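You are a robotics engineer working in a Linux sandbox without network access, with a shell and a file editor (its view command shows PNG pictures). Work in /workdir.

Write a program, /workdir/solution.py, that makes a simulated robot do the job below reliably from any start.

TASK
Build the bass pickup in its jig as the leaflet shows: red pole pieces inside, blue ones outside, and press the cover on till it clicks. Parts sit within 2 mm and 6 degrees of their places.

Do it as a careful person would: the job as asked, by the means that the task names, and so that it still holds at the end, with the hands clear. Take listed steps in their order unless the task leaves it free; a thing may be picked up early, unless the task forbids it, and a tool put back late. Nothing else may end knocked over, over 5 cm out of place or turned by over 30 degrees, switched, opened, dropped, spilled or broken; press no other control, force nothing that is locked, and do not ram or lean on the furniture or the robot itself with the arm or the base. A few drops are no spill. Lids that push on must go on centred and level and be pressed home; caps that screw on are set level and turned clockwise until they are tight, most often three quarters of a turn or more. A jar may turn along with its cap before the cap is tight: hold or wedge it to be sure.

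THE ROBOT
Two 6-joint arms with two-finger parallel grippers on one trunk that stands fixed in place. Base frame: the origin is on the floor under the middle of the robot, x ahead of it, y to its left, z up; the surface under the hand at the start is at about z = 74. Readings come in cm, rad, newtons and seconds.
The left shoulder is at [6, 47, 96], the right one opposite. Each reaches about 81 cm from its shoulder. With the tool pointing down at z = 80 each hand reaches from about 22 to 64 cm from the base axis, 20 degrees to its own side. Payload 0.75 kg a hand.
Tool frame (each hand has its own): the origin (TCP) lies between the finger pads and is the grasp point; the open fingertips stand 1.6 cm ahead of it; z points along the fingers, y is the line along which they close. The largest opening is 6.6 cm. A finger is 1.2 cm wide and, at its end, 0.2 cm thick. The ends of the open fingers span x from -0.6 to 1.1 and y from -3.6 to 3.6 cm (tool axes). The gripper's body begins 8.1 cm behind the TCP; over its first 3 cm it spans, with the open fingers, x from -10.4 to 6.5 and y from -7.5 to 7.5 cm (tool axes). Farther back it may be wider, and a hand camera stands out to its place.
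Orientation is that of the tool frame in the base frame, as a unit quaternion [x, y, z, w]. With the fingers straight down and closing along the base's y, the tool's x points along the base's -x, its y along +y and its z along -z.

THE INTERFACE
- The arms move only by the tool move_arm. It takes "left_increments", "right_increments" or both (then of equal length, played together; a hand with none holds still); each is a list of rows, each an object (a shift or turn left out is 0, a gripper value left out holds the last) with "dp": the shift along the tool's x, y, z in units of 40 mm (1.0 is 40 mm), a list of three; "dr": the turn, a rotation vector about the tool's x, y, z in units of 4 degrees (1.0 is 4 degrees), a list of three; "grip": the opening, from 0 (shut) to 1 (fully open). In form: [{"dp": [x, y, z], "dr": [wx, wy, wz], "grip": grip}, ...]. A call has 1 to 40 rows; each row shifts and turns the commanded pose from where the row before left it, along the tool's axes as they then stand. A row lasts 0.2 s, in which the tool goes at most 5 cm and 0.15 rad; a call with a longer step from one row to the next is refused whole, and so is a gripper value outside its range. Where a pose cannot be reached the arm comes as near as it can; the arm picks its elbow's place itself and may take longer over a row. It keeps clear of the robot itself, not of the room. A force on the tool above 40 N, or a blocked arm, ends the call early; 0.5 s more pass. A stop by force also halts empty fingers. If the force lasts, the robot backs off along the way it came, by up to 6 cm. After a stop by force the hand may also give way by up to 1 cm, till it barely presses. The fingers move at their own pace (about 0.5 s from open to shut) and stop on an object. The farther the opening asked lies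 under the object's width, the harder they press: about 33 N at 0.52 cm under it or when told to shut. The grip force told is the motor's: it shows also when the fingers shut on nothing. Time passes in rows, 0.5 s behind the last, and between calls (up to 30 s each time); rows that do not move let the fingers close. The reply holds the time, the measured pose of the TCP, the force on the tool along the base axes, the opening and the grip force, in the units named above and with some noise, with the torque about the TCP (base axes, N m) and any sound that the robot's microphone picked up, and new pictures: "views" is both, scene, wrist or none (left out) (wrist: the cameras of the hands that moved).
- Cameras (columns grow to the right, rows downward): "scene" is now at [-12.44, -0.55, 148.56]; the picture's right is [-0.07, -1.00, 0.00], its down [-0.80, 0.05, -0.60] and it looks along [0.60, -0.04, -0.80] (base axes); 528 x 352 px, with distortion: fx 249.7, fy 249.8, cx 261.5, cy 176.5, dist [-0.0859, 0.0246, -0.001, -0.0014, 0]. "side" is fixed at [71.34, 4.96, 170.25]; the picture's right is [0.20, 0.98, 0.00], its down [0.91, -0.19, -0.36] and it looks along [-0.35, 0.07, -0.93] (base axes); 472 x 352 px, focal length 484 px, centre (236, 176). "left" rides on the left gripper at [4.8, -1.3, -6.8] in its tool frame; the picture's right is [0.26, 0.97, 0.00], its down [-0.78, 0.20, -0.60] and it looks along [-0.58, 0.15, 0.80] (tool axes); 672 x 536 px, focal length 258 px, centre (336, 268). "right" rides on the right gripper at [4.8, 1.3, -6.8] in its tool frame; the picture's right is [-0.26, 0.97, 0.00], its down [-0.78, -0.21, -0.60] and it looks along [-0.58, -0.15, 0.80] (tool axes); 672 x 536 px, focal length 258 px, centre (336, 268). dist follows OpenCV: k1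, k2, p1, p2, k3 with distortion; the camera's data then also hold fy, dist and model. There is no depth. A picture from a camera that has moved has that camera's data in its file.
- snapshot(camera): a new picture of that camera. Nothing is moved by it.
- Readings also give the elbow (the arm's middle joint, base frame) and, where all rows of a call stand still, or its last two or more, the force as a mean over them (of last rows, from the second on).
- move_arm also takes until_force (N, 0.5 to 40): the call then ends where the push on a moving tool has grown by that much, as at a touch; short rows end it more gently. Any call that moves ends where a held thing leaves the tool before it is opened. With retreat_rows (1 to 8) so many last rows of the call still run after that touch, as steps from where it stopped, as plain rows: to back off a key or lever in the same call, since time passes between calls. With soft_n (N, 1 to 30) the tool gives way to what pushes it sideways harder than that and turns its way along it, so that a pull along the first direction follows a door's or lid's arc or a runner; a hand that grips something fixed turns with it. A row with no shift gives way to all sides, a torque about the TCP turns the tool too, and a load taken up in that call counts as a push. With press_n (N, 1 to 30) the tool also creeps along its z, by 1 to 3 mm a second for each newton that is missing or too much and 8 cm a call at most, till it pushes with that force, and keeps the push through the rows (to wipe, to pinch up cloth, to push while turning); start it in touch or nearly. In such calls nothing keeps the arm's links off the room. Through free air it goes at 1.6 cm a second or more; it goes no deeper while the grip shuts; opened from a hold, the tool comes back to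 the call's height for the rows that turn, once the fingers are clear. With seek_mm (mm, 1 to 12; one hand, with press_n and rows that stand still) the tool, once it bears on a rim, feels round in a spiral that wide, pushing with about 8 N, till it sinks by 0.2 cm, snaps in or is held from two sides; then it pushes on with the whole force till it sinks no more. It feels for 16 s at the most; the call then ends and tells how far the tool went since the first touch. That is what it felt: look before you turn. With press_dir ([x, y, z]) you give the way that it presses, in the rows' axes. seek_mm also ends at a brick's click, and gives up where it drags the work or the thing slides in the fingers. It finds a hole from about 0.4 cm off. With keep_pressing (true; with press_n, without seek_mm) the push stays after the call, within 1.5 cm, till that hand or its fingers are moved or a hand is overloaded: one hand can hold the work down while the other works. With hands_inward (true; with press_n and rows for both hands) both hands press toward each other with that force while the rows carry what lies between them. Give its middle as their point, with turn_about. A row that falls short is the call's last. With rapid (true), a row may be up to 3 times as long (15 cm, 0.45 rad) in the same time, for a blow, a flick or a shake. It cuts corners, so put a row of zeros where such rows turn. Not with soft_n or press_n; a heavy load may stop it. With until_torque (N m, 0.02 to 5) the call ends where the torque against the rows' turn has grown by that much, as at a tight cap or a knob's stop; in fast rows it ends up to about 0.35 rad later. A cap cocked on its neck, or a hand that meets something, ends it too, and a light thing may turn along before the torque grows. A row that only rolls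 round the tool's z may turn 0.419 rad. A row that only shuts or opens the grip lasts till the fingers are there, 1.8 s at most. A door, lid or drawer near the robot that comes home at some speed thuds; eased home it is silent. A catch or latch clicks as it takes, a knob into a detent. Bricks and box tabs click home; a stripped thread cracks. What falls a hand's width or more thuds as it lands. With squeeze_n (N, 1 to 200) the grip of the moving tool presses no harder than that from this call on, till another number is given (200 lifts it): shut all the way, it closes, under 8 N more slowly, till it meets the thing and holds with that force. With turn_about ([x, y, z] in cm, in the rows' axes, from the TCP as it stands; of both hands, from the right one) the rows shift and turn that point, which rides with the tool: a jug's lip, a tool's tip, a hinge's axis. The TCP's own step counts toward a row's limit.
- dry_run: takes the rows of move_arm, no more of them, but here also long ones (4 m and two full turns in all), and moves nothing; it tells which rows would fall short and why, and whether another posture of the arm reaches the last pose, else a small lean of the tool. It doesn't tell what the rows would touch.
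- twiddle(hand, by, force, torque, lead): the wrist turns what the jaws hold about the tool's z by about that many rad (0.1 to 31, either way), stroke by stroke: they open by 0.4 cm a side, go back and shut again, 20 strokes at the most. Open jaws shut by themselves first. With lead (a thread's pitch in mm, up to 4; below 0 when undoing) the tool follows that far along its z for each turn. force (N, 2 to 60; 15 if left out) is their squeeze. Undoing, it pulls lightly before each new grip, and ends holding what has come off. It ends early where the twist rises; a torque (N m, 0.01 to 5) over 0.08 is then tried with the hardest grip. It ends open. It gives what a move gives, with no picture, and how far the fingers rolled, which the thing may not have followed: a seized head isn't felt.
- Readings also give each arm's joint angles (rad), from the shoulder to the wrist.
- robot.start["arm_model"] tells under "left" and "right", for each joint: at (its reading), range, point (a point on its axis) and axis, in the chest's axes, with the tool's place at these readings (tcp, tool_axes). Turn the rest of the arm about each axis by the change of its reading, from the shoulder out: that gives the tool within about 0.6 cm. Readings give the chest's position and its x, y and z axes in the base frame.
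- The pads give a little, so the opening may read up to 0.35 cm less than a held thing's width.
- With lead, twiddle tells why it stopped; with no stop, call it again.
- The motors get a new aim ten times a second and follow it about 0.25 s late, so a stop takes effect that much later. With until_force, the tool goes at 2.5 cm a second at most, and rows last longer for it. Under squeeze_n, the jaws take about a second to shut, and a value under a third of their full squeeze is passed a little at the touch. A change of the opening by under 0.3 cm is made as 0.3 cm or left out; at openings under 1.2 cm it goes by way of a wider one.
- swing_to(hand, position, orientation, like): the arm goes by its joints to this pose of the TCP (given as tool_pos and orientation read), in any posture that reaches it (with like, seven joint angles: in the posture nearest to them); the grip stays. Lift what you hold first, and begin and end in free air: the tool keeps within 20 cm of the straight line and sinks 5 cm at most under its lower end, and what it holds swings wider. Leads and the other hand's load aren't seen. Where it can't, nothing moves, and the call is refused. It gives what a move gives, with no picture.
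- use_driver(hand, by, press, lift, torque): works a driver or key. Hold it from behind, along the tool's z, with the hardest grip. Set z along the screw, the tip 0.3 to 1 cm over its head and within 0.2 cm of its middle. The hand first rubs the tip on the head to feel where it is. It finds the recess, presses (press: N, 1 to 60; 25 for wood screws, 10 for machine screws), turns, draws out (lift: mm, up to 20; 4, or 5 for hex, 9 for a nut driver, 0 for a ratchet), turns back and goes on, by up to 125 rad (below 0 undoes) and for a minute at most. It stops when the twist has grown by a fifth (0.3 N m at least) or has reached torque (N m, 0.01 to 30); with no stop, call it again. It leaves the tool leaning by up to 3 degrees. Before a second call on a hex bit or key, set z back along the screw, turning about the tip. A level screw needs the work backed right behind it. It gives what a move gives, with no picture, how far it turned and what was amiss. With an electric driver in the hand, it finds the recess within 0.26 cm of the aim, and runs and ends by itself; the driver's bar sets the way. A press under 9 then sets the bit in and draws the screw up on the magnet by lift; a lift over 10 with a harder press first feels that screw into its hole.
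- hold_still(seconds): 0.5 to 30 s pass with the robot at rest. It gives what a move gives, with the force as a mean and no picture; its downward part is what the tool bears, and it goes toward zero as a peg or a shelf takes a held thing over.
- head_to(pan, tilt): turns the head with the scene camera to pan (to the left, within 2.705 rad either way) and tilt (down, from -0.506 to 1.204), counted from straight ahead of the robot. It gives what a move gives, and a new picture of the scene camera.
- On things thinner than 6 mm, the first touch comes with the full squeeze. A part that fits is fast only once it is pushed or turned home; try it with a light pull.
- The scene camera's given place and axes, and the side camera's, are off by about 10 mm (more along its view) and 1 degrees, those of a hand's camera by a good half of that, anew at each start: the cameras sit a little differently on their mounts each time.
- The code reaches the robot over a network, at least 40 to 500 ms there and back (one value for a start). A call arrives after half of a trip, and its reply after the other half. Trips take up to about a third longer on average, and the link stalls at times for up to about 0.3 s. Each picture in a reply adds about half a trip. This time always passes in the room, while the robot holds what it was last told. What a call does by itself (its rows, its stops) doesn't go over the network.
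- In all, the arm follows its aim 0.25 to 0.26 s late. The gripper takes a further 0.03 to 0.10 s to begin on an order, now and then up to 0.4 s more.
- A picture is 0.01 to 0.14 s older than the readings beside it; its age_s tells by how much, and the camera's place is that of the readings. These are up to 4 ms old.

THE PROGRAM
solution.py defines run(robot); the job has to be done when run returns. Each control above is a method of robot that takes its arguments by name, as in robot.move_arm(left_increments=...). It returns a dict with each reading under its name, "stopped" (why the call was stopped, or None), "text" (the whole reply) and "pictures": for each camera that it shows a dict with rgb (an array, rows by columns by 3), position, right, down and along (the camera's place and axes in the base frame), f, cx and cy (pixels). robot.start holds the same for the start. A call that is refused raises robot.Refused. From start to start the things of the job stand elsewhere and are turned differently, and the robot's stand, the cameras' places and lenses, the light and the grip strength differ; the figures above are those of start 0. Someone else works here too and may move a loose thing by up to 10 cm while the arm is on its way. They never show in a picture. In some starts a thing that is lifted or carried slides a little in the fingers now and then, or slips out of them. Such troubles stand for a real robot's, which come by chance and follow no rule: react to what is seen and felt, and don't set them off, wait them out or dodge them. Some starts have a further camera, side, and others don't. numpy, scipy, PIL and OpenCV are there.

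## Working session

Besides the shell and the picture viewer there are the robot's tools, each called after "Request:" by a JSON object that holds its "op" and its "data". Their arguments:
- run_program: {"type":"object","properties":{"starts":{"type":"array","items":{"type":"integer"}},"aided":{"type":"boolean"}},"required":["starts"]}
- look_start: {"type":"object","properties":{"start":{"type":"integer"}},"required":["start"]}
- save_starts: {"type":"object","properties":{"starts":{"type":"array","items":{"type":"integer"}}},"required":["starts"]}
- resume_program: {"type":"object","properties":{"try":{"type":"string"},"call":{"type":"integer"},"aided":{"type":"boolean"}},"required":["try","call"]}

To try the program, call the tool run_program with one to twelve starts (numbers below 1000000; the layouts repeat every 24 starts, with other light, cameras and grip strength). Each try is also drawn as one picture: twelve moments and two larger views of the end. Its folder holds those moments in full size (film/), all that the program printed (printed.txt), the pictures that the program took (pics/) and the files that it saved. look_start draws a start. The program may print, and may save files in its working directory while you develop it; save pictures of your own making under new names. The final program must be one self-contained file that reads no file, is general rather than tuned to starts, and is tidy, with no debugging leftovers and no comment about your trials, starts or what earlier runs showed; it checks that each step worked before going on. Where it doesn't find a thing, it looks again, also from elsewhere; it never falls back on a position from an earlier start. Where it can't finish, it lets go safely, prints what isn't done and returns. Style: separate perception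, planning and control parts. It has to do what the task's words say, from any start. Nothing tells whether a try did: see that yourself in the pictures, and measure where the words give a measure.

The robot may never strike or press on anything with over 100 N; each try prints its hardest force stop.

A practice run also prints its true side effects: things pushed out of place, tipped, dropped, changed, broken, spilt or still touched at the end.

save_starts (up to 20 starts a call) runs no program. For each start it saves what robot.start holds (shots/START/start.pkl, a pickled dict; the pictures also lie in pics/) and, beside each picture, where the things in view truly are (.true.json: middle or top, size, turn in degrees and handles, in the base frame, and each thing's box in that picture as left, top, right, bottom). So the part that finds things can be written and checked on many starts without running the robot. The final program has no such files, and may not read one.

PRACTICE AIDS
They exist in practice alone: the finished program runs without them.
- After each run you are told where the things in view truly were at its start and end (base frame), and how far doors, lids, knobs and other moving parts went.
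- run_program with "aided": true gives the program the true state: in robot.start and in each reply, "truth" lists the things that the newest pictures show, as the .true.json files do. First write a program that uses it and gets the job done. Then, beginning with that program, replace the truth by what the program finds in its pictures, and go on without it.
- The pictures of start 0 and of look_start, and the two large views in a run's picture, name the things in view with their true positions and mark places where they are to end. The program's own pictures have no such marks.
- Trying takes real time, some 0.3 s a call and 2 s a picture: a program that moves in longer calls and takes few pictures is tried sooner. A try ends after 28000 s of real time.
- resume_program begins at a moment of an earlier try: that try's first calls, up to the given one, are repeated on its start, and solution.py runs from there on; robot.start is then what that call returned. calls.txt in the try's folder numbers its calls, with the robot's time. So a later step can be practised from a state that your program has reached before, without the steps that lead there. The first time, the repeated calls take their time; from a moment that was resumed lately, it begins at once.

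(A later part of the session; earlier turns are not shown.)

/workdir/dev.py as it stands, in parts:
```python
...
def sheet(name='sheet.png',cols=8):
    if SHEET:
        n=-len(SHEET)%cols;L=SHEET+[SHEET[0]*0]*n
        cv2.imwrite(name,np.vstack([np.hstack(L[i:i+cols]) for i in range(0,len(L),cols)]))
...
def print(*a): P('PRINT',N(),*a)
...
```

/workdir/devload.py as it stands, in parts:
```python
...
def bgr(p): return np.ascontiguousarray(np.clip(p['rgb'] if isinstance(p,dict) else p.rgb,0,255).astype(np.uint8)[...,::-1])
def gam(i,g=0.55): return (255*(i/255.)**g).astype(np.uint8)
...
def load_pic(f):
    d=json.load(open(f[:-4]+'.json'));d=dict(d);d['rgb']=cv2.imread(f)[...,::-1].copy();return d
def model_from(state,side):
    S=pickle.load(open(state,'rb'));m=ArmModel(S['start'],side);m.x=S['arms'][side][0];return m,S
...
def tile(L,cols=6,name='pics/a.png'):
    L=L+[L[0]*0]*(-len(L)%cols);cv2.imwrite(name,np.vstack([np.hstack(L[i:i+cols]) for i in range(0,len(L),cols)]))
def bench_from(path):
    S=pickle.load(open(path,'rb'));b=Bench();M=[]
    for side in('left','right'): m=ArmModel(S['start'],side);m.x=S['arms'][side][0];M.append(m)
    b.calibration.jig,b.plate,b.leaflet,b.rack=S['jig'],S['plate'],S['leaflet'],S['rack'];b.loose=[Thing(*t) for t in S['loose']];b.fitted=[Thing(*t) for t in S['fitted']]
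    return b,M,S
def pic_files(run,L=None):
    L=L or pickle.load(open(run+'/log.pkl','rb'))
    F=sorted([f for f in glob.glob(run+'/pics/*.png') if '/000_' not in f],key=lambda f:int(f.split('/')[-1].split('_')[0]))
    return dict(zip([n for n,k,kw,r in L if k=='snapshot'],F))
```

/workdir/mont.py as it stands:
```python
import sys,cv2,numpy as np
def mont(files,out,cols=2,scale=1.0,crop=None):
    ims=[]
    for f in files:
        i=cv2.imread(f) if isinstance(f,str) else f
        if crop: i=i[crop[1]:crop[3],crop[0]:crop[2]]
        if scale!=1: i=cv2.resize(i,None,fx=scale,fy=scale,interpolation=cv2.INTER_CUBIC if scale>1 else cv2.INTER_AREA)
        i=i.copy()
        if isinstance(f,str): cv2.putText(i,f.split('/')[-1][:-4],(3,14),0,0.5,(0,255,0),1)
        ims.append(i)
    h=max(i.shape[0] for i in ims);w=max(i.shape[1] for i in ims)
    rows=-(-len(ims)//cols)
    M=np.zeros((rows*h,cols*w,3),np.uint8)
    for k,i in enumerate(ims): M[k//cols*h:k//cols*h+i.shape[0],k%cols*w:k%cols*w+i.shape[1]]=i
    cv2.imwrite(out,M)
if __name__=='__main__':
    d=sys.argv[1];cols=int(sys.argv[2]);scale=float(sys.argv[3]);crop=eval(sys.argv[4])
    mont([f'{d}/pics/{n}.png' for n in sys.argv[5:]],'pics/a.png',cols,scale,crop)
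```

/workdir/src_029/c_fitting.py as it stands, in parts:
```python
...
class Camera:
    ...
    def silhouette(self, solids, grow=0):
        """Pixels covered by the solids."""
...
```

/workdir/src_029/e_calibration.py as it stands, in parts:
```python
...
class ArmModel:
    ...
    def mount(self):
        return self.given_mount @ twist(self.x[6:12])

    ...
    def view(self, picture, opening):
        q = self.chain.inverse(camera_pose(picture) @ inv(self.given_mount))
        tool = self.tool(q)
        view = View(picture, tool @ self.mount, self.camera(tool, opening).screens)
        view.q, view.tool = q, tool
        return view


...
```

```bash
cd /workdir; grep -vE "lower|held|fitted" runs/030_start61/dev.txt | cut -c1-420; echo; grep -E "PRINT|TEXT|STOP|END|None|located|seating|grip|plate|PLAN" runs/030_start49/dev.txt | cut -c1-250
```

```text
cal left 10 [ 0.00 -0.09  0.11  1.80 -0.50 -4.21] [52.60  0.54 75.70] -89.8 [1 0 1 3 3 1 2 1 2]
cal right 9 [-0.31 -0.44  0.39  0.49 -0.52 -1.77] [52.10  0.02 75.70] -90.2 [1 1 1 3 1 1 3 2 2]
search 11 calls 44 49 missing [] redp(38.5,1.0) redp(42.8,-1.7) blup(38.2,-7.2) blup(55.6,-15.7) covo(47.0,-17.7) crec(33.0,-15.6) redp(57.3,18.0) redp(37.7,29.1) blup(61.8,25.9) blup(53.2,33.9) blac(41.4,9.1) leaflet [69.59  7.92] rack [51.18 18.28]
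checkpoint 49 t=164 16:01:48
PLAN 49 black coil [41.42  9.11] seat L  lean -39 off 0.0 cost 2.8 span 45.9 57.8 (0.6s)
checkpoint 81 t=225 16:03:33
PLAN 81 cream coil [ 32.98 -15.60] seat R  lean -30 off 0.0 cost 4.4 span 43.0 57.5 (1.2s)
checkpoint 119 t=280 16:05:22
PLAN 119 red pole [38.47  1.03] seat L  lean -27 off 0.0 cost 1.0 span 55.5 57.1 (0.3s)
checkpoint 155 t=339 16:07:05
PLAN 155 red pole [42.81 -1.74] seat R  lean -30 off 0.0 cost 1.2 span 54.8 56.7 (1.0s)
checkpoint 187 t=399 16:09:24
PLAN 187 red pole [57.34 18.00] seat L  lean -24 off 0.0 cost 0.7 span 55.0 56.6 (0.2s)
checkpoint 232 t=460 16:11:58
PLAN 232 red pole [37.71 29.13] seat L  lean -36 off 0.0 cost 2.3 span 48.2 57.3 (0.6s)
  located 234 [0.0 0.0 0.0|0.0 0.0 0.0] blup(38.2,-7.2) blup(55.6,-15.7) covo(47.0,-17.7) blup(61.8,25.9) blup(53.2,33.9)
PRINT 234 Trying again: the red pole is not where it was.
checkpoint 234 t=466 16:12:07
search 1 calls 234 236 missing [] blup(38.2,-7.2) blup(55.6,-15.7) covo(47.0,-17.7) blup(61.8,25.9) blup(53.2,33.9) redp(37.7,28.7) leaflet [69.59  7.92] rack [51.18 18.28]
PLAN 236 red pole [37.74 28.70] seat L  lean -36 off 0.0 cost 2.3 span 29.1 57.3 (0.6s)
  located 238 [0.0 0.0 0.0|0.0 0.0 0.0] blup(38.2,-7.2) blup(55.6,-15.7) covo(47.0,-17.7) blup(61.8,25.9) blup(53.2,33.9)
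PRINT 238 Trying again: the red pole is not where it was.
checkpoint 238 t=476 16:12:22
search 1 calls 238 241 missing [] blup(38.2,-7.2) blup(55.6,-15.7) covo(47.0,-17.7) blup(61.8,25.9) blup(53.2,33.9) redp(37.7,28.7) leaflet [69.59  7.92] rack [51.18 18.28]
PLAN 241 red pole [37.70 28.68] seat L  lean -36 off 0.0 cost 2.3 span 29.1 57.3 (0.9s)
  located 243 [0.0 -0.0 0.0|0.0 0.0 -0.0] blup(38.2,-7.2) blup(55.6,-15.7) covo(47.0,-17.7) blup(61.8,25.9) blup(53.2,33.9)
PRINT 243 Trying again: the red pole is not where it was.
checkpoint 243 t=493 16:12:45
search 1 calls 243 245 missing [] blup(38.2,-7.2) blup(55.6,-15.7) covo(47.0,-17.7) blup(61.8,25.9) blup(53.1,33.4) redp(37.7,28.7) leaflet [69.59  7.92] rack [51.18 18.28]
PLAN 245 red pole [37.70 28.70] seat L  lean -36 off 0.0 cost 2.3 span 46.8 57.3 (0.8s)
  located 247 [0.0 -0.0 0.0|0.0 0.0 0.0] blup(38.2,-7.2) blup(55.6,-15.7) covo(47.0,-17.7) blup(61.8,25.9) blup(53.1,33.4)
PRINT 247 Trying again: the red pole is not where it was.
checkpoint 247 t=506 16:13:02
search 1 calls 247 249 missing [] blup(38.2,-7.2) blup(55.6,-15.7) covo(47.0,-17.7) blup(61.8,25.9) blup(53.1,33.4) redp(37.7,28.7) leaflet [69.59  7.92] rack [51.18 18.28]
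PLAN 249 red pole [37.73 28.71] seat L  lean -36 off 0.0 cost 2.3 span 39.0 57.3 (0.8s)
  located 251 [0.0 0.0 0.0|0.0 0.0 -0.0] blup(38.2,-7.2) blup(55.6,-15.7) covo(47.0,-17.7) blup(61.8,25.9) blup(53.1,33.4)
PRINT 251 Trying again: the red pole is not where it was.
checkpoint 251 t=515 16:13:17
search 1 calls 251 253 missing [] blup(38.2,-7.2) blup(55.6,-15.7) covo(47.0,-17.7) blup(61.7,25.7) blup(53.1,33.4) redp(37.7,28.7) leaflet [69.59  7.92] rack [51.18 18.28]
PLAN 253 red pole [37.71 28.73] seat L  lean -36 off 0.0 cost 2.3 span 38.9 57.3 (0.7s)
  located 255 [0.0 0.0 0.0|0.0 0.0 0.0] blup(38.2,-7.2) blup(55.6,-15.7) covo(47.0,-17.7) blup(61.7,25.7) blup(53.1,33.4)
PRINT 255 Trying again: the red pole is not where it was.
checkpoint 255 t=526 16:13:33
search 1 calls 255 257 missing [] blup(38.2,-7.2) blup(55.6,-15.7) covo(47.0,-17.7) blup(61.7,25.7) blup(53.1,33.4) redp(37.7,28.7) leaflet [69.59  7.92] rack [51.18 18.28]
PLAN 257 red pole [37.69 28.72] seat L  lean -36 off 0.0 cost 2.3 span 49.7 57.3 (0.6s)
  located 259 [0.0 0.0 0.0|0.0 0.0 0.0] blup(38.2,-7.2) blup(55.6,-15.7) covo(47.0,-17.7) blup(61.7,25.7) blup(53.1,33.4)
PRINT 259 Trying again: the red pole is not where it was.
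checkpoint 259 t=539 16:13:52
search 1 calls 259 261 missing [] blup(38.2,-7.2) blup(55.6,-15.7) covo(47.0,-17.7) blup(61.7,25.7) blup(53.1,33.5) redp(37.7,28.7) leaflet [69.59  7.92] rack [51.18 18.28]
PLAN 261 red pole [37.73 28.74] seat L  lean -36 off 0.0 cost 2.3 span 44.6 57.3 (0.6s)
  located 263 [-0.0 0.0 0.0|0.0 0.0 -0.0] blup(38.2,-7.2) blup(55.6,-15.7) covo(47.0,-17.7) blup(61.7,25.7) blup(53.1,33.5)
PRINT 263 Trying again: the red pole is not where it was.
checkpoint 263 t=548 16:14:06
search 1 calls 263 265 missing [] blup(38.2,-7.2) blup(55.6,-15.7) covo(47.0,-17.7) blup(61.7,25.7) blup(53.1,33.5) redp(37.7,28.7) leaflet [69.59  7.92] rack [51.18 18.28]
PLAN 265 red pole [37.70 28.71] seat L  lean -39 off 0.0 cost 2.4 span 23.8 56.8 (0.6s)
  located 268 [0.0 0.0 0.0|0.0 0.0 -0.0] blup(38.2,-7.2) blup(55.6,-15.7) covo(47.0,-17.7) blup(61.7,25.7) blup(53.1,33.5)
PRINT 268 Trying again: the red pole is not where it was.
checkpoint 268 t=567 16:14:31
search 1 calls 268 271 missing [] blup(38.2,-7.2) blup(55.6,-15.7) covo(47.0,-17.7) blup(61.7,25.7) blup(53.1,33.5) redp(37.7,28.7) leaflet [69.59  7.92] rack [51.18 18.28]
PLAN 271 red pole [37.67 28.69] seat L  lean -39 off 0.0 cost 2.5 span 23.7 56.8 (0.6s)
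  located 273 [-0.0 0.0 0.0|0.0 0.0 0.0] blup(38.2,-7.2) blup(55.6,-15.7) covo(47.0,-17.7) blup(61.7,25.7) blup(53.1,33.5)
PRINT 273 Trying again: the red pole is not where it was.
checkpoint 273 t=584 16:14:55
search 1 calls 273 275 missing [] blup(38.2,-7.2) blup(55.6,-15.7) covo(47.0,-17.7) blup(61.7,25.7) blup(53.1,33.5) redp(37.7,28.7) leaflet [69.59  7.92] rack [51.18 18.28]
PLAN 275 red pole [37.69 28.68] seat L  lean -36 off 0.0 cost 2.8 span 35.7 57.3 (0.7s)
  located 278 [-0.0 0.0 0.0|0.0 0.0 -0.0] blup(38.2,-7.2) blup(55.6,-15.7) covo(47.0,-17.7) blup(61.7,25.7) blup(53.1,33.5)
PRINT 278 Trying again: the red pole is not where it was.
checkpoint 278 t=601 16:15:18
search 1 calls 278 281 missing [] blup(38.2,-7.2) blup(55.6,-15.7) covo(47.0,-17.7) blup(61.7,25.7) blup(53.1,33.4) redp(37.7,28.7) leaflet [69.59  7.92] rack [51.18 18.28]
PLAN 281 red pole [37.71 28.71] seat L  lean -36 off 0.0 cost 2.8 span 44.6 57.3 (0.6s)
  located 283 [0.0 0.0 0.0|0.0 0.0 0.0] blup(38.2,-7.2) blup(55.6,-15.7) covo(47.0,-17.7) blup(61.7,25.7) blup(53.1,33.4)
PRINT 283 Trying again: the red pole is not where it was.
checkpoint 283 t=622 16:15:46
search 1 calls 283 285 missing [] blup(38.2,-7.2) blup(55.6,-15.7) covo(47.0,-17.7) blup(61.7,25.7) blup(53.1,33.4) redp(37.7,28.7) leaflet [69.59  7.92] rack [51.18 18.28]
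PLAN 285 red pole [37.69 28.68] seat L  lean -36 off 0.0 cost 2.8 span 49.3 57.3 (0.7s)
  located 287 [0.0 0.0 0.0|0.0 0.0 -0.0] blup(38.2,-7.2) blup(55.6,-15.7) covo(47.0,-17.7) blup(61.7,25.7) blup(53.1,33.4)
PRINT 287 Trying again: the red pole is not where it was.
checkpoint 287 t=640 16:16:12
search 1 calls 287 289 missing [] blup(38.2,-7.2) blup(55.6,-15.7) covo(47.0,-17.7) blup(61.7,25.7) blup(53.1,33.5) redp(37.7,28.8) leaflet [69.59  7.92] rack [51.18 18.28]
PLAN 289 red pole [37.73 28.76] seat L  lean -36 off 0.0 cost 2.9 span 35.7 57.3 (0.8s)
  located 291 [-0.0 -0.0 0.0|0.0 0.0 0.0] blup(38.2,-7.2) blup(55.6,-15.7) covo(47.0,-17.7) blup(61.7,25.7) blup(53.1,33.5)
PRINT 291 Trying again: the red pole is not where it was.
END 292 16:16:36 cpu 42 mem 271

PLAN 120 black coil [56.96 -4.92] [38.00  0.00] R  lean -27 off 0.0 cost 1.0 span 57.2 48.8 (0.4s)
PLAN 183 black coil [37.91 -0.02] seat L  lean -12 off 0.0 cost 2.1 span 52.8 56.8 (0.6s)
  located 185 [-0.0 0.0 0.0|-0.0 -0.0 0.0] covo(52.5,-18.5) redp(45.8,27.0) redp(42.2,15.4) blup(42.3,43.0) blup(35.8,16.4) blup(29.0,10.4) redp(58.8,14.2) blup(59.3,28.1) redp(62.2,15.2) crec(38.4,1.2)
PRINT 185 Trying again: the black coil is not where it was.
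PLAN 187 black coil [42.66  5.45] seat L  lean -18 off 0.0 cost 1.0 span 48.6 55.5 (0.1s)
PLAN 267 cream coil [37.97  0.15] seat L  lean -6 off 0.0 cost 3.0 span 54.6 56.0 (0.9s)
PLAN 322 red pole [45.78 27.01] seat L  lean -9 off 0.0 cost 0.1 span 41.2 56.2 (0.6s)
PLAN 379 red pole [42.31 15.42] seat L  lean -15 off 0.0 cost 0.3 span 52.7 56.5 (0.4s)
  plate True [-1.1 -1.2 -0.1|0.4 -0.4 -0.1]
PLAN 413 red pole [58.83 14.17] seat L  lean -15 off 0.0 cost 0.4 span 57.0 54.8 (0.2s)
PLAN 450 red pole [62.20 15.37] seat L  lean -21 off 0.0 cost 0.9 span 57.6 53.4 (0.2s)
PLAN 491 blue pole [42.22 43.02] seat L  lean -6 off 0.0 cost 2.7 span 39.0 56.2 (1.9s)
PLAN 527 blue pole [35.86 16.36] seat L  lean -15 off 0.0 cost 2.8 span 47.1 56.6 (1.6s)
PLAN 575 blue pole [29.14 10.36] seat L  lean -6 off 0.0 cost 2.6 span 44.8 56.4 (2.3s)
PLAN 620 blue pole [59.34 28.10] seat L  lean -9 off 0.0 cost 2.6 span 56.4 56.8 (1.5s)
PLAN 646 cover [ 52.51 -18.46] [38.00  0.00] R  lean -6 off 0.0 cost 0.0 span 52.7 54.7 (0.5s)
PLAN 677 cover [38.25  0.12] seat L  lean -9 off 0.0 cost 0.1 span 53.8 56.4 (0.1s)
  TEXT 743 heard: snap
PRINT 745 The pickup is built and its cover has clicked home.
END 746 16:39:00 cpu 183 mem 271
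```

```bash
cd /workdir; for s in 52 55 59 60 62 64 67 69; do echo == $s; grep -E "PRINT|STOP|END|None|located|seating|grip|plate" runs/030_start$s/dev.txt | cut -c1-200; done
```

```text
== 52
  plate True [-0.8 -1.4 -0.1|0.1 -0.0 0.5]
PRINT 608 The pickup is built and its cover has clicked home.
END 609 16:27:27 cpu 47 mem 259
== 55
PRINT 551 The pickup is built and its cover has clicked home.
END 552 16:24:42 cpu 47 mem 261
== 59
  located 312 [0.0 0.0 0.0|0.0 0.0 0.0] blup(61.1,13.8) covo(45.5,-20.0) blup(30.3,32.9) blup(33.7,26.5)
PRINT 312 Trying again: the blue pole is not where it was.
PRINT 567 The pickup is built and its cover has clicked home.
END 568 16:27:41 cpu 49 mem 262
== 60
PRINT 569 The pickup is built and its cover has clicked home.
END 570 16:24:13 cpu 45 mem 261
== 62
  located 149 [0.7 4.3 0.5|0.0 0.0 -0.0] 
  plate True [-0.9 -1.3 -0.1|0.4 0.0 0.3]
PRINT 539 The pickup is built and its cover has clicked home.
END 540 16:24:53 cpu 44 mem 269
== 64
PRINT 566 The pickup is built and its cover has clicked home.
END 567 16:26:49 cpu 41 mem 275
== 67
  located 60 [1.0 3.6 2.5|-0.3 -0.0 0.8] 
  plate True [-1.2 -0.8 -0.8|-0.0 -0.2 -0.3]
  located 486 [0.0 0.0 0.0|0.0 -0.0 -0.0] 
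PRINT 486 Trying again: the cover is not where it was.
PRINT 555 The pickup is built and its cover has clicked home.
END 556 16:26:27 cpu 48 mem 260
== 69
PRINT 590 The pickup is built and its cover has clicked home.
END 591 16:28:39 cpu 48 mem 258
```

```bash
cd /workdir; cat devload.py | head -70; ls runs/030_start61/pics | sed -n 40,70p; python3 -c "
import cv2
i=cv2.imread('runs/030_start61/sheet.png');print(i.shape)
cv2.imwrite('pics/a.png',i[240:720])"; head -60 runs/030_start49/dev.txt | grep -v lower | cut -c1-400
```

```text
import pickle,sys,glob,time
for _f in sorted(glob.glob('/workdir/src/[a-z]_*.py')): exec(compile(open(_f).read(),_f,'exec'))
np.set_printoptions(precision=2,suppress=True,linewidth=200,floatmode='fixed',sign=' ')
from mont import mont
def bgr(p): return np.ascontiguousarray(np.clip(p['rgb'] if isinstance(p,dict) else p.rgb,0,255).astype(np.uint8)[...,::-1])
def gam(i,g=0.55): return (255*(i/255.)**g).astype(np.uint8)
def view3(h,pic,opening=6.6,_c={}):
    if not _c:
        st=pickle.load(open('shots/3/start.pkl','rb'));cal=pickle.load(open('cal3.pkl','rb'))
        for k in cal:
            m=_c[k]=ArmModel(st,k);m.x[:6]=cal[k][1];m.x[6:12]=untwist(inv(m.given_mount)@cal[k][2])
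    return _c[h].view(pic,opening)
def rect(v,T,xr,yr,ppc):
    X,Y=np.meshgrid(np.arange(xr[0]*ppc,xr[1]*ppc)/ppc,np.arange(yr[0]*ppc,yr[1]*ppc)/ppc)
    uv=v.project(apply(T,np.stack([X,Y,0*X],-1))).astype(np.float32)
    return np.ascontiguousarray(np.clip(cv2.remap(v.rgb,uv[...,0],uv[...,1],cv2.INTER_CUBIC),0,255).astype(np.uint8)[...,::-1])
def grid(im,xr,yr,ppc,step=1,col=(0,255,0)):
    o=im.copy()
    for x in np.arange(np.ceil(xr[0]),xr[1],step): cv2.line(o,(int((x-xr[0])*ppc),0),(int((x-xr[0])*ppc),9999),col if x else (0,0,255));cv2.putText(o,'%g'%x,(int((x-xr[0])*ppc)+2,12),0,.4,col)
    for y in np.arange(np.ceil(yr[0]),yr[1],step): cv2.line(o,(0,int((y-yr[0])*ppc)),(9999,int((y-yr[0])*ppc)),col if y else (0,0,255));cv2.putText(o,'%g'%y,(2,int((y-yr[0])*ppc)-2),0,.4,col)
    return cv2.addWeighted(im,.55,o,.45,0)
def overlay(v,items,size=330,pad=12,g=.7,text='',screens=()):
    """crop round the first item; draws model edge points of all (shape,T)"""
    U=[]
    for sh,T in items:
        e=sh.edges(apply(inv(T),v.eye));P=apply(T,e.points);U.append((v.project(P),v.sees(P,screens)))
    u=np.clip(U[0][0],0,v.size);c=(u.min(0)+u.max(0))/2;s=size/(np.ptp(u,axis=0).max()+2*pad)
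    A=np.array([[s,0,size/2-s*c[0]],[0,s,size/2-s*c[1]]]);im=gam(cv2.warpAffine(bgr(v),A,(size,size),flags=cv2.INTER_CUBIC),g)
    for k,(u,ok) in enumerate(U):
        for p in (u[ok]-c)*s+size/2: cv2.circle(im,(int(p[0]*16),int(p[1]*16)),14,[(0,255,0),(255,255,0),(255,0,255)][min(k,2)],-1,cv2.LINE_AA,4)
    cv2.putText(im,text,(3,14),0,.45,(0,255,255));return im
def dims(views,make,d0,T,free=(0,1,2,5),iters=6):
    """joint fit of shape dimensions and pose; each view may shift a little"""
    d=np.array(d0,float);n=len(d);x=np.zeros(6);sh=np.zeros((len(views),3))
    for reach in (4,3,2,2,2,2)[:iters]:
        F=[]
        for k,v in enumerate(views):
            Tk=shift(*sh[k])@T@twist(x);eye=apply(inv(Tk),v.eye);e=make(d).edges(eye);ok=v.sees(apply(Tk,e.points))
            if ok.sum()>10: F.append((k,v,eye,ok,len(ok),*search_edges(v,e[ok].moved(Tk),reach)))
        def res(z):
            S=make(z[:n]);xx=np.zeros(6);xx[list(free)]=z[n:n+len(free)];s=z[n+len(free):].reshape(-1,3);o=[]
            for k,v,eye,ok,m,px,nr,w in F:
                P=S.edges(eye).points
                o.append(np.sum((v.project(apply(shift(*s[k])@T@twist(xx),P[ok]))-px)*nr,1)*np.sqrt(w) if len(P)==m else np.zeros(ok.sum()))
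            return np.concatenate(o+[s.ravel()/0.02,(z[:n]-d0)/0.5])
        z0=np.r_[d,x[list(free)],sh.ravel()];r,J=jacobian(res,z0);st=np.zeros(len(z0))
        for i in range(6):
            w=1/(1+((r+J@st)/(0.2*reach))**2)**2;w[-sh.size-n:]=1;st=-np.linalg.solve(J.T@(J*w[:,None])+1e-6*np.eye(len(z0)),J.T@(w*r))
        z=z0+st;d=z[:n];x[list(free)]=z[n:n+len(free)];sh=z[n+len(free):].reshape(-1,3)
    return d,T@twist(x),sh
import json,copy
def load_pic(f):
    d=json.load(open(f[:-4]+'.json'));d=dict(d);d['rgb']=cv2.imread(f)[...,::-1].copy();return d
def model_from(state,side):
    S=pickle.load(open(state,'rb'));m=ArmModel(S['start'],side);m.x=S['arms'][side][0];return m,S
def rel(T,S):
    e=untwist(inv(S)@T);return 'mm %s deg %s'%(e[:3]*10,e[3:]/DEG)
def run_views(run,state=None):
    state=state or sorted(glob.glob(run+'/state_*.pkl'))[0];V=[];S=None;M={}
    for side in('left','right'): M[side],S=model_from(state,side)
    for f in sorted(glob.glob(run+'/pics/*_left.png')+glob.glob(run+'/pics/*_right.png')):
        side=f[:-4].split('_')[-1]
        if '/000_' in f: continue
        v=M[side].view(load_pic(f),6.6);v.name=f.split('/')[-1][:-4];v.side=side;V.append(v)
    return V,S,M
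def crop(v,p,r=3.0,size=240,g=.7,text=''):
    c=v.project(np.array(p,float));h=r*v.f/max((np.array(p)-v.eye)@v.T[:3,2],1);s=size/2/h
    im=gam(cv2.warpAffine(bgr(v),np.array([[s,0,size/2-s*c[0]],[0,s,size/2-s*c[1]]]),(size,size),flags=cv2.INTER_CUBIC),g)
    cv2.putText(im,text,(3,14),0,.45,(0,255,255));return im
def tile(L,cols=6,name='pics/a.png'):
053_right.png
055_right.json
055_right.png
058_right.json
058_right.png
061_right.json
061_right.png
063_right.json
063_right.png
067_right.json
067_right.png
071_left.json
071_left.png
074_left.json
074_left.png
090_left.json
090_left.png
100_left.json
100_left.png
104_left.json
104_left.png
108_right.json
108_right.png
110_right.json
110_right.png
125_right.json
125_right.png
141_right.json
141_right.png
146_right.json
146_right.png
(720, 1920, 3)
cal left 10 [-0.00  0.88 -0.52  2.25  2.29 -2.23] [52.06 10.56 75.70] -89.5 [5 4 2 3 1 2 2 1 3]
cal right 10 [ 0.68  0.01 -0.21 -0.68 -0.59  2.63] [51.86 10.30 75.70] -89.7 [3 1 0 5 1 1 1 1 1 1]
search 11 calls 49 85 missing ['cream coil'] covo(52.5,-18.4) blac(56.9,-5.1) redp(45.7,27.0) redp(42.2,15.3) blup(42.2,42.9) blup(35.8,16.3) blup(29.0,10.5) redp(58.8,14.1) blup(59.4,28.0) redp(62.3,15.3) leaflet [69.36  4.93] rack [50.61 28.54]
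checkpoint 85 t=349 16:06:28
search 1 calls 85 120 missing ['cream coil'] covo(52.6,-18.3) blac(57.0,-4.9) redp(45.8,27.0) redp(42.2,15.3) blup(42.3,43.0) blup(35.8,16.3) blup(29.0,10.4) redp(58.8,14.2) blup(59.4,28.0) redp(62.3,15.3) leaflet [69.36  4.93] rack [50.61 28.54]
PLAN 120 black coil [56.96 -4.92] [38.00  0.00] R  lean -27 off 0.0 cost 1.0 span 57.2 48.8 (0.4s)
  held 143 [-3.3 0.0 0.3|0.1 -0.4 0.1]
checkpoint 158 t=585 16:12:38
search 1 calls 158 183 missing [] covo(52.5,-18.5) redp(45.8,27.0) redp(42.2,15.4) blup(42.3,43.0) blup(35.8,16.4) blup(29.0,10.4) redp(58.8,14.2) blup(59.3,28.1) redp(62.2,15.2) blac(37.9,-0.0) crec(38.4,1.2) leaflet [69.36  4.93] rack [50.61 28.54]
PLAN 183 black coil [37.91 -0.02] seat L  lean -12 off 0.0 cost 2.1 span 52.8 56.8 (0.6s)
  located 185 [-0.0 0.0 0.0|-0.0 -0.0 0.0] covo(52.5,-18.5) redp(45.8,27.0) redp(42.2,15.4) blup(42.3,43.0) blup(35.8,16.4) blup(29.0,10.4) redp(58.8,14.2) blup(59.3,28.1) redp(62.2,15.2) crec(38.4,1.2)
PRINT 185 Trying again: the black coil is not where it was.
checkpoint 185 t=699 16:15:23
search 1 calls 185 187 missing [] covo(52.5,-18.5) redp(45.8,27.0) redp(42.3,15.4) blup(42.3,43.0) blup(35.9,16.4) blup(29.0,10.4) redp(58.8,14.2) blup(59.3,28.1) redp(62.2,15.2) blac(42.7,5.4) crec(38.0,0.2) leaflet [69.36  4.93] rack [50.61 28.54]
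PLAN 187 black coil [42.66  5.45] seat L  lean -18 off 0.0 cost 1.0 span 48.6 55.5 (0.1s)
  held 204 [1.7 -0.8 -0.1|0.0 0.1 -0.1]
  held 243 [-0.1 0.0 0.0|0.1 0.3 0.0]
  held 263 [0.0 0.1 -0.0|0.1 -0.1 0.2]
  fitted 267 black coil [0.4 0.4 -0.6|1.4 -0.9 0.4]
checkpoint 267 t=818 16:19:13
PLAN 267 cream coil [37.97  0.15] seat L  lean -6 off 0.0 cost 3.0 span 54.6 56.0 (0.9s)
  held 298 [1.0 -0.9 0.6|-0.3 0.0 0.1]
  held 318 [0.4 0.1 -0.6|-0.4 -0.8 -0.4]
  fitted 322 cream coil [-0.1 -0.1 0.1|0.0 0.4 -0.4]
checkpoint 322 t=885 16:21:04
PLAN 322 red pole [45.78 27.01] seat L  lean -9 off 0.0 cost 0.1 span 41.2 56.2 (0.6s)
  held 352 [0.8 -0.5 -0.7|0.3 0.5 0.1]
  held 375 [1.2 0.1 -0.0|-0.0 -1.8 0.0]
  fitted 379 red pole [-0.1 -0.0 -0.1|0.0 -0.0 -0.0]
checkpoint 379 t=968 16:23:12
PLAN 379 red pole [42.31 15.42] seat L  lean -15 off 0.0 cost 0.3 span 52.7 56.5 (0.4s)
  held 399 [-0.4 -0.8 0.1|-0.3 -2.0 -0.1]
  held 409 [0.4 0.3 0.1|0.0 -0.5 -0.0]
  plate True [-1.1 -1.2 -0.1|0.4 -0.4 -0.1]
  fitted 413 red pole [-0.3 -0.1 -0.0|0.0 -0.0 -0.0]
checkpoint 413 t=1018 16:24:32
PLAN 413 red pole [58.83 14.17] seat L  lean -15 off 0.0 cost 0.4 span 57.0 54.8 (0.2s)
  held 433 [1.1 -0.7 0.2|-0.2 1.1 -0.0]
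  held 446 [0.0 -0.1 0.4|-0.1 -0.3 -0.0]
  fitted 450 red pole [-0.0 0.1 -0.2|0.0 0.0 0.0]
checkpoint 450 t=1067 16:25:55
PLAN 450 red pole [62.20 15.37] seat L  lean -21 off 0.0 cost 0.9 span 57.6 53.4 (0.2s)
  held 467 [2.3 -1.2 2.6|0.0 0.0 0.0]
  held 487 [0.7 0.1 -0.4|-0.0 -2.3 -0.0]
  fitted 491 red pole [-0.0 0.1 -1.1|-0.0 0.0 0.0]
```

View /workdir/pics/a.png

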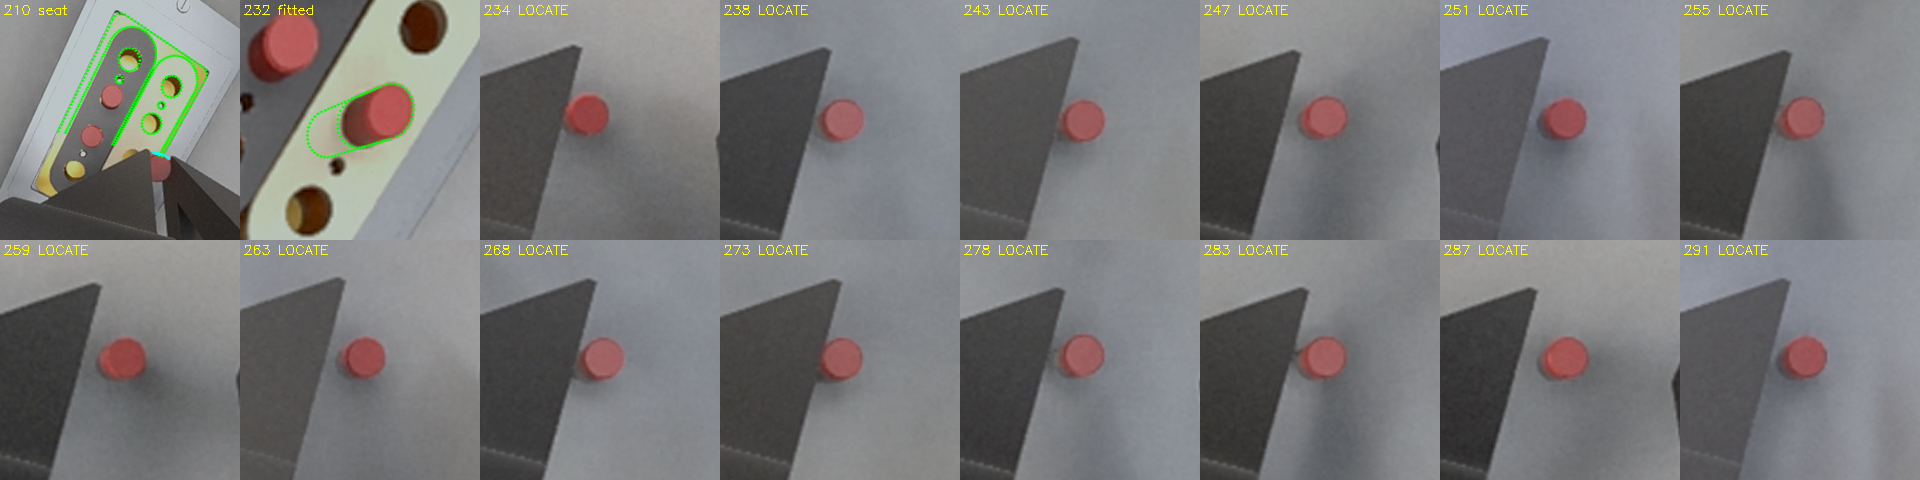

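```bash
cd /workdir; sed -n 70,100p devload.py; cat > an4.py <<'E'
from devload import *
run='runs/030_start61'
m,S=model_from(run+'/state_232.pkl','left')
log=pickle.load(open(run+'/log.pkl','rb'))
L=[]
F=pic_files(run)
print(list(F.items())[-3:] if isinstance(F,dict) else F[-3:])
E
python3 an4.py
```

```text
def tile(L,cols=6,name='pics/a.png'):
    L=L+[L[0]*0]*(-len(L)%cols);cv2.imwrite(name,np.vstack([np.hstack(L[i:i+cols]) for i in range(0,len(L),cols)]))
def bench_from(path):
    S=pickle.load(open(path,'rb'));b=Bench();M=[]
    for side in('left','right'): m=ArmModel(S['start'],side);m.x=S['arms'][side][0];M.append(m)
    b.calibration.jig,b.plate,b.leaflet,b.rack=S['jig'],S['plate'],S['leaflet'],S['rack'];b.loose=[Thing(*t) for t in S['loose']];b.fitted=[Thing(*t) for t in S['fitted']]
    return b,M,S
def pic_files(run,L=None):
    L=L or pickle.load(open(run+'/log.pkl','rb'))
    F=sorted([f for f in glob.glob(run+'/pics/*.png') if '/000_' not in f],key=lambda f:int(f.split('/')[-1].split('_')[0]))
    return dict(zip([n for n,k,kw,r in L if k=='snapshot'],F))
[(287, 'runs/030_start61/pics/328_left.png'), (289, 'runs/030_start61/pics/331_left.png'), (291, 'runs/030_start61/pics/333_left.png')]
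```

```bash
cd /workdir; cat > an4.py <<'E'
from devload import *
run='runs/030_start61'
b,M,S=bench_from(run+'/state_238.pkl')
log=pickle.load(open(run+'/log.pkl','rb'))
F=pic_files(run);L=[]
for n in (234,238,268,121,189):
    op=[r['left_gripper_width'] for k,_,_,r in log if k<n and 'left_gripper_width' in r][-1]
    v=M[0].view(load_pic(F[n]),op);print(n,op)
    im=gam(bgr(v),.7);m=v.silhouette(v.screens).astype(np.uint8)
    cv2.drawContours(im,cv2.findContours(m,cv2.RETR_LIST,cv2.CHAIN_APPROX_NONE)[0],-1,(0,255,0),1)
    L.append(cv2.resize(im[150:450,180:520],None,fx=1.6,fy=1.6))
print(M[0].x[6:12])
tile(L,3)
E
python3 an4.py
```

```text
234 2.52
238 2.52
268 2.52Traceback (most recent call last):
  File "/workdir/an4.py", line 8, in <module>
    v=M[0].view(load_pic(F[n]),op);print(n,op)
                         ~^^^
KeyError: 121
```

View /workdir/pics/a.png

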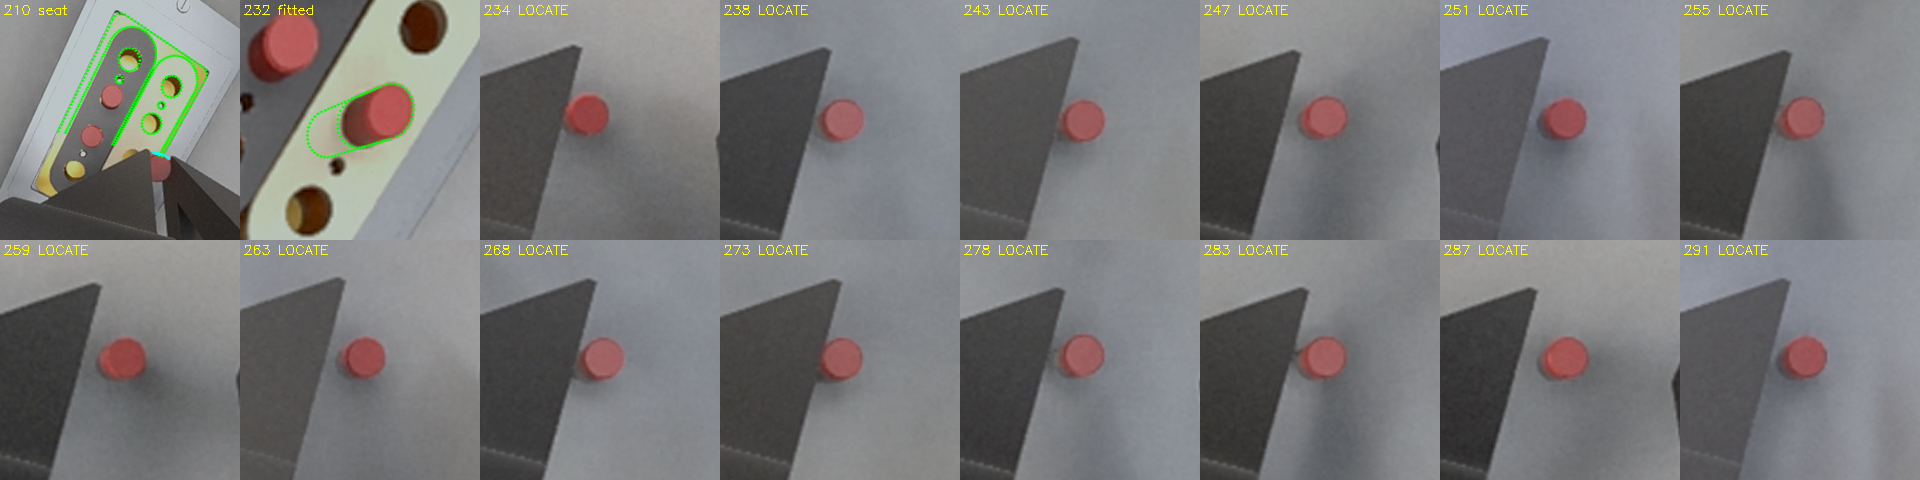

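```bash
cd /workdir; sed -i 's/(234,238,268,121,189)/(234,238,268)/' an4.py; python3 an4.py
```

```text
234 2.52
238 2.52
268 2.52
[-0.95 -0.10 -0.09 -0.00  0.00 -0.00]
```

View /workdir/pics/a.png

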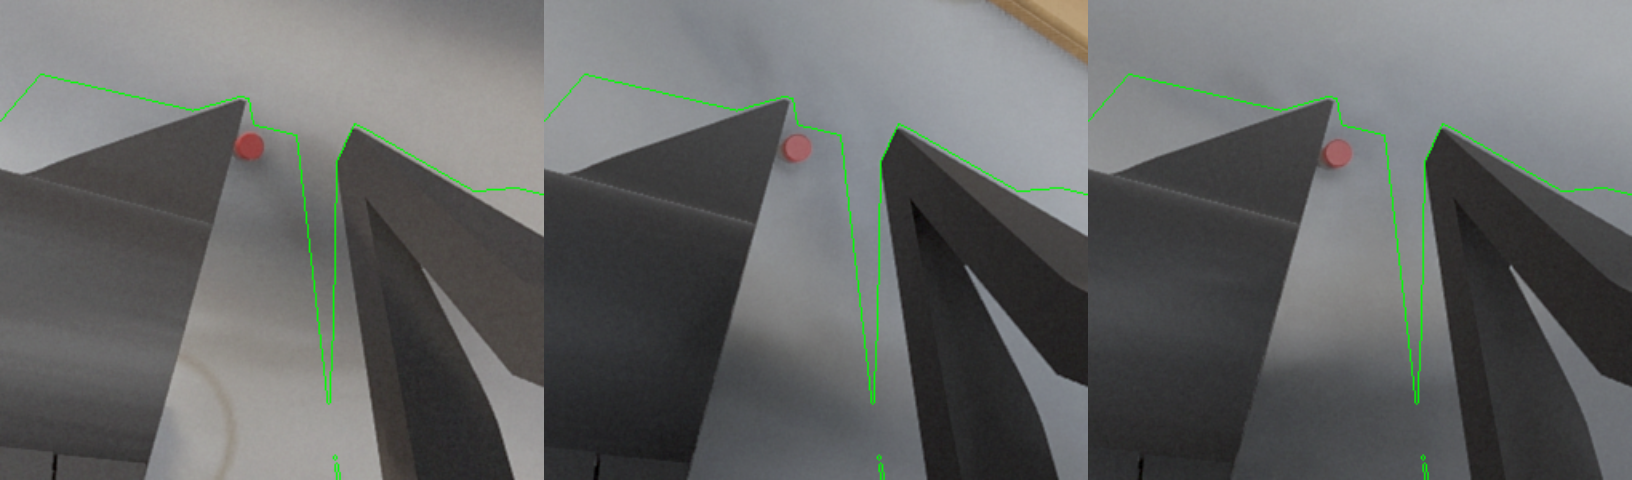

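```bash
cd /workdir; cat > an5.py <<'E'
from devload import *
import os
R=[]
for run in sorted(glob.glob('runs/029*')+glob.glob('runs/030*')):
    st=sorted(glob.glob(run+'/state_*.pkl'))
    b,M,S=bench_from(st[0]);log=pickle.load(open(run+'/log.pkl','rb'));F=pic_files(run,log)
    print(run,*[(m.given_mount[:3,3],m.mount[:3,3]) for m in M])
    for n,f in F.items():
        side=f[:-4].split('_')[-1]
        op=[r[side+'_gripper_width'] for k,_,_,r in log if k<n and 'left_gripper_width' in r][-1]
        if 2.3<op<2.7 and side=='left':
            R.append((M[0].mount[1,3],run,f,op,M[0]));break
R.sort(key=lambda r:r[0]);L=[]
for y,run,f,op,m in R[:4]+R[-2:]:
    v=m.view(load_pic(f),op)
    im=gam(bgr(v),.7);mm=v.silhouette(v.screens).astype(np.uint8)
    cv2.drawContours(im,cv2.findContours(mm,cv2.RETR_LIST,cv2.CHAIN_APPROX_NONE)[0],-1,(0,255,0),1)
    cv2.putText(im,'%s y=%.2f op %.2f'%(run[-7:],y,op),(5,20),0,.6,(0,255,255));L.append(im)
tile(L,3)
E
python3 an5.py
```

```text
runs/029_start18 (array([ 4.74, -1.30, -6.81]), array([ 5.15, -1.82, -7.24])) (array([ 4.78,  1.32, -6.72]), array([ 4.77,  1.39, -6.40]))
runs/029_start26 (array([ 4.71, -1.23, -6.79]), array([ 5.07, -1.05, -7.71])) (array([ 4.80,  1.25, -6.72]), array([ 5.44,  1.37, -7.19]))
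runs/029_start30 (array([ 4.71, -1.27, -6.81]), array([ 4.35, -1.52, -6.78])) (array([ 4.81,  1.29, -6.73]), array([ 4.78,  1.01, -7.33]))
runs/029_start39 (array([ 4.69, -1.21, -6.80]), array([ 4.47, -1.51, -7.48])) (array([ 4.84,  1.22, -6.69]), array([ 5.64,  1.49, -7.30]))
runs/029_start44 (array([ 4.69, -1.20, -6.83]), array([ 4.43, -1.16, -6.67])) (array([ 4.83,  1.26, -6.73]), array([ 5.62,  0.96, -6.56]))
runs/029_start5 (array([ 4.70, -1.27, -6.83]), array([ 5.36, -1.05, -7.35])) (array([ 4.81,  1.26, -6.74]), array([ 4.43,  1.46, -5.99]))
runs/029_start8 (array([ 4.82, -1.32, -6.84]), array([ 4.76, -0.76, -6.67])) (array([ 4.70,  1.30, -6.71]), array([ 4.36,  1.55, -6.34]))
runs/029_start9 (array([ 4.79, -1.26, -6.81]), array([ 5.70, -1.49, -6.96])) (array([ 4.70,  1.27, -6.76]), array([ 4.36,  1.47, -6.38]))
runs/030_start49 (array([ 4.73, -1.29, -6.84]), array([ 4.86, -1.47, -7.34])) (array([ 4.87,  1.27, -6.70]), array([ 5.18,  1.32, -6.03]))
runs/030_start52 (array([ 4.79, -1.21, -6.81]), array([ 4.25, -1.16, -6.07])) (array([ 4.73,  1.20, -6.73]), array([ 4.94,  0.81, -6.95]))
runs/030_start55 (array([ 4.81, -1.26, -6.82]), array([ 4.41, -1.38, -6.85])) (array([ 4.71,  1.30, -6.74]), array([ 4.90,  1.62, -7.30]))
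runs/030_start59 (array([ 4.77, -1.23, -6.80]), array([ 4.89, -0.33, -7.57])) (array([ 4.74,  1.21, -6.72]), array([ 4.67,  1.01, -6.30]))
runs/030_start60 (array([ 4.76, -1.23, -6.83]), array([ 5.19, -1.72, -7.73])) (array([ 4.81,  1.19, -6.73]), array([ 4.87,  1.35, -7.30]))
runs/030_start61 (array([ 4.71, -1.30, -6.81]), array([ 4.59, -2.26, -6.82])) (array([ 4.83,  1.31, -6.70]), array([ 5.03,  1.26, -6.38]))
runs/030_start62 (array([ 4.80, -1.29, -6.83]), array([ 3.91, -0.38, -5.51])) (array([ 4.69,  1.34, -6.71]), array([ 4.48,  1.23, -5.64]))
runs/030_start64 (array([ 4.71, -1.26, -6.83]), array([ 4.09, -1.30, -6.48])) (array([ 4.79,  1.26, -6.71]), array([ 5.10,  1.09, -6.92]))
runs/030_start67 (array([ 4.81, -1.27, -6.82]), array([ 4.32, -1.40, -6.71])) (array([ 4.71,  1.27, -6.76]), array([ 4.82,  1.22, -6.90]))
runs/030_start69 (array([ 4.69, -1.24, -6.83]), array([ 5.04, -1.26, -7.39])) (array([ 4.80,  1.30, -6.73]), array([ 4.62,  1.55, -6.20]))
```

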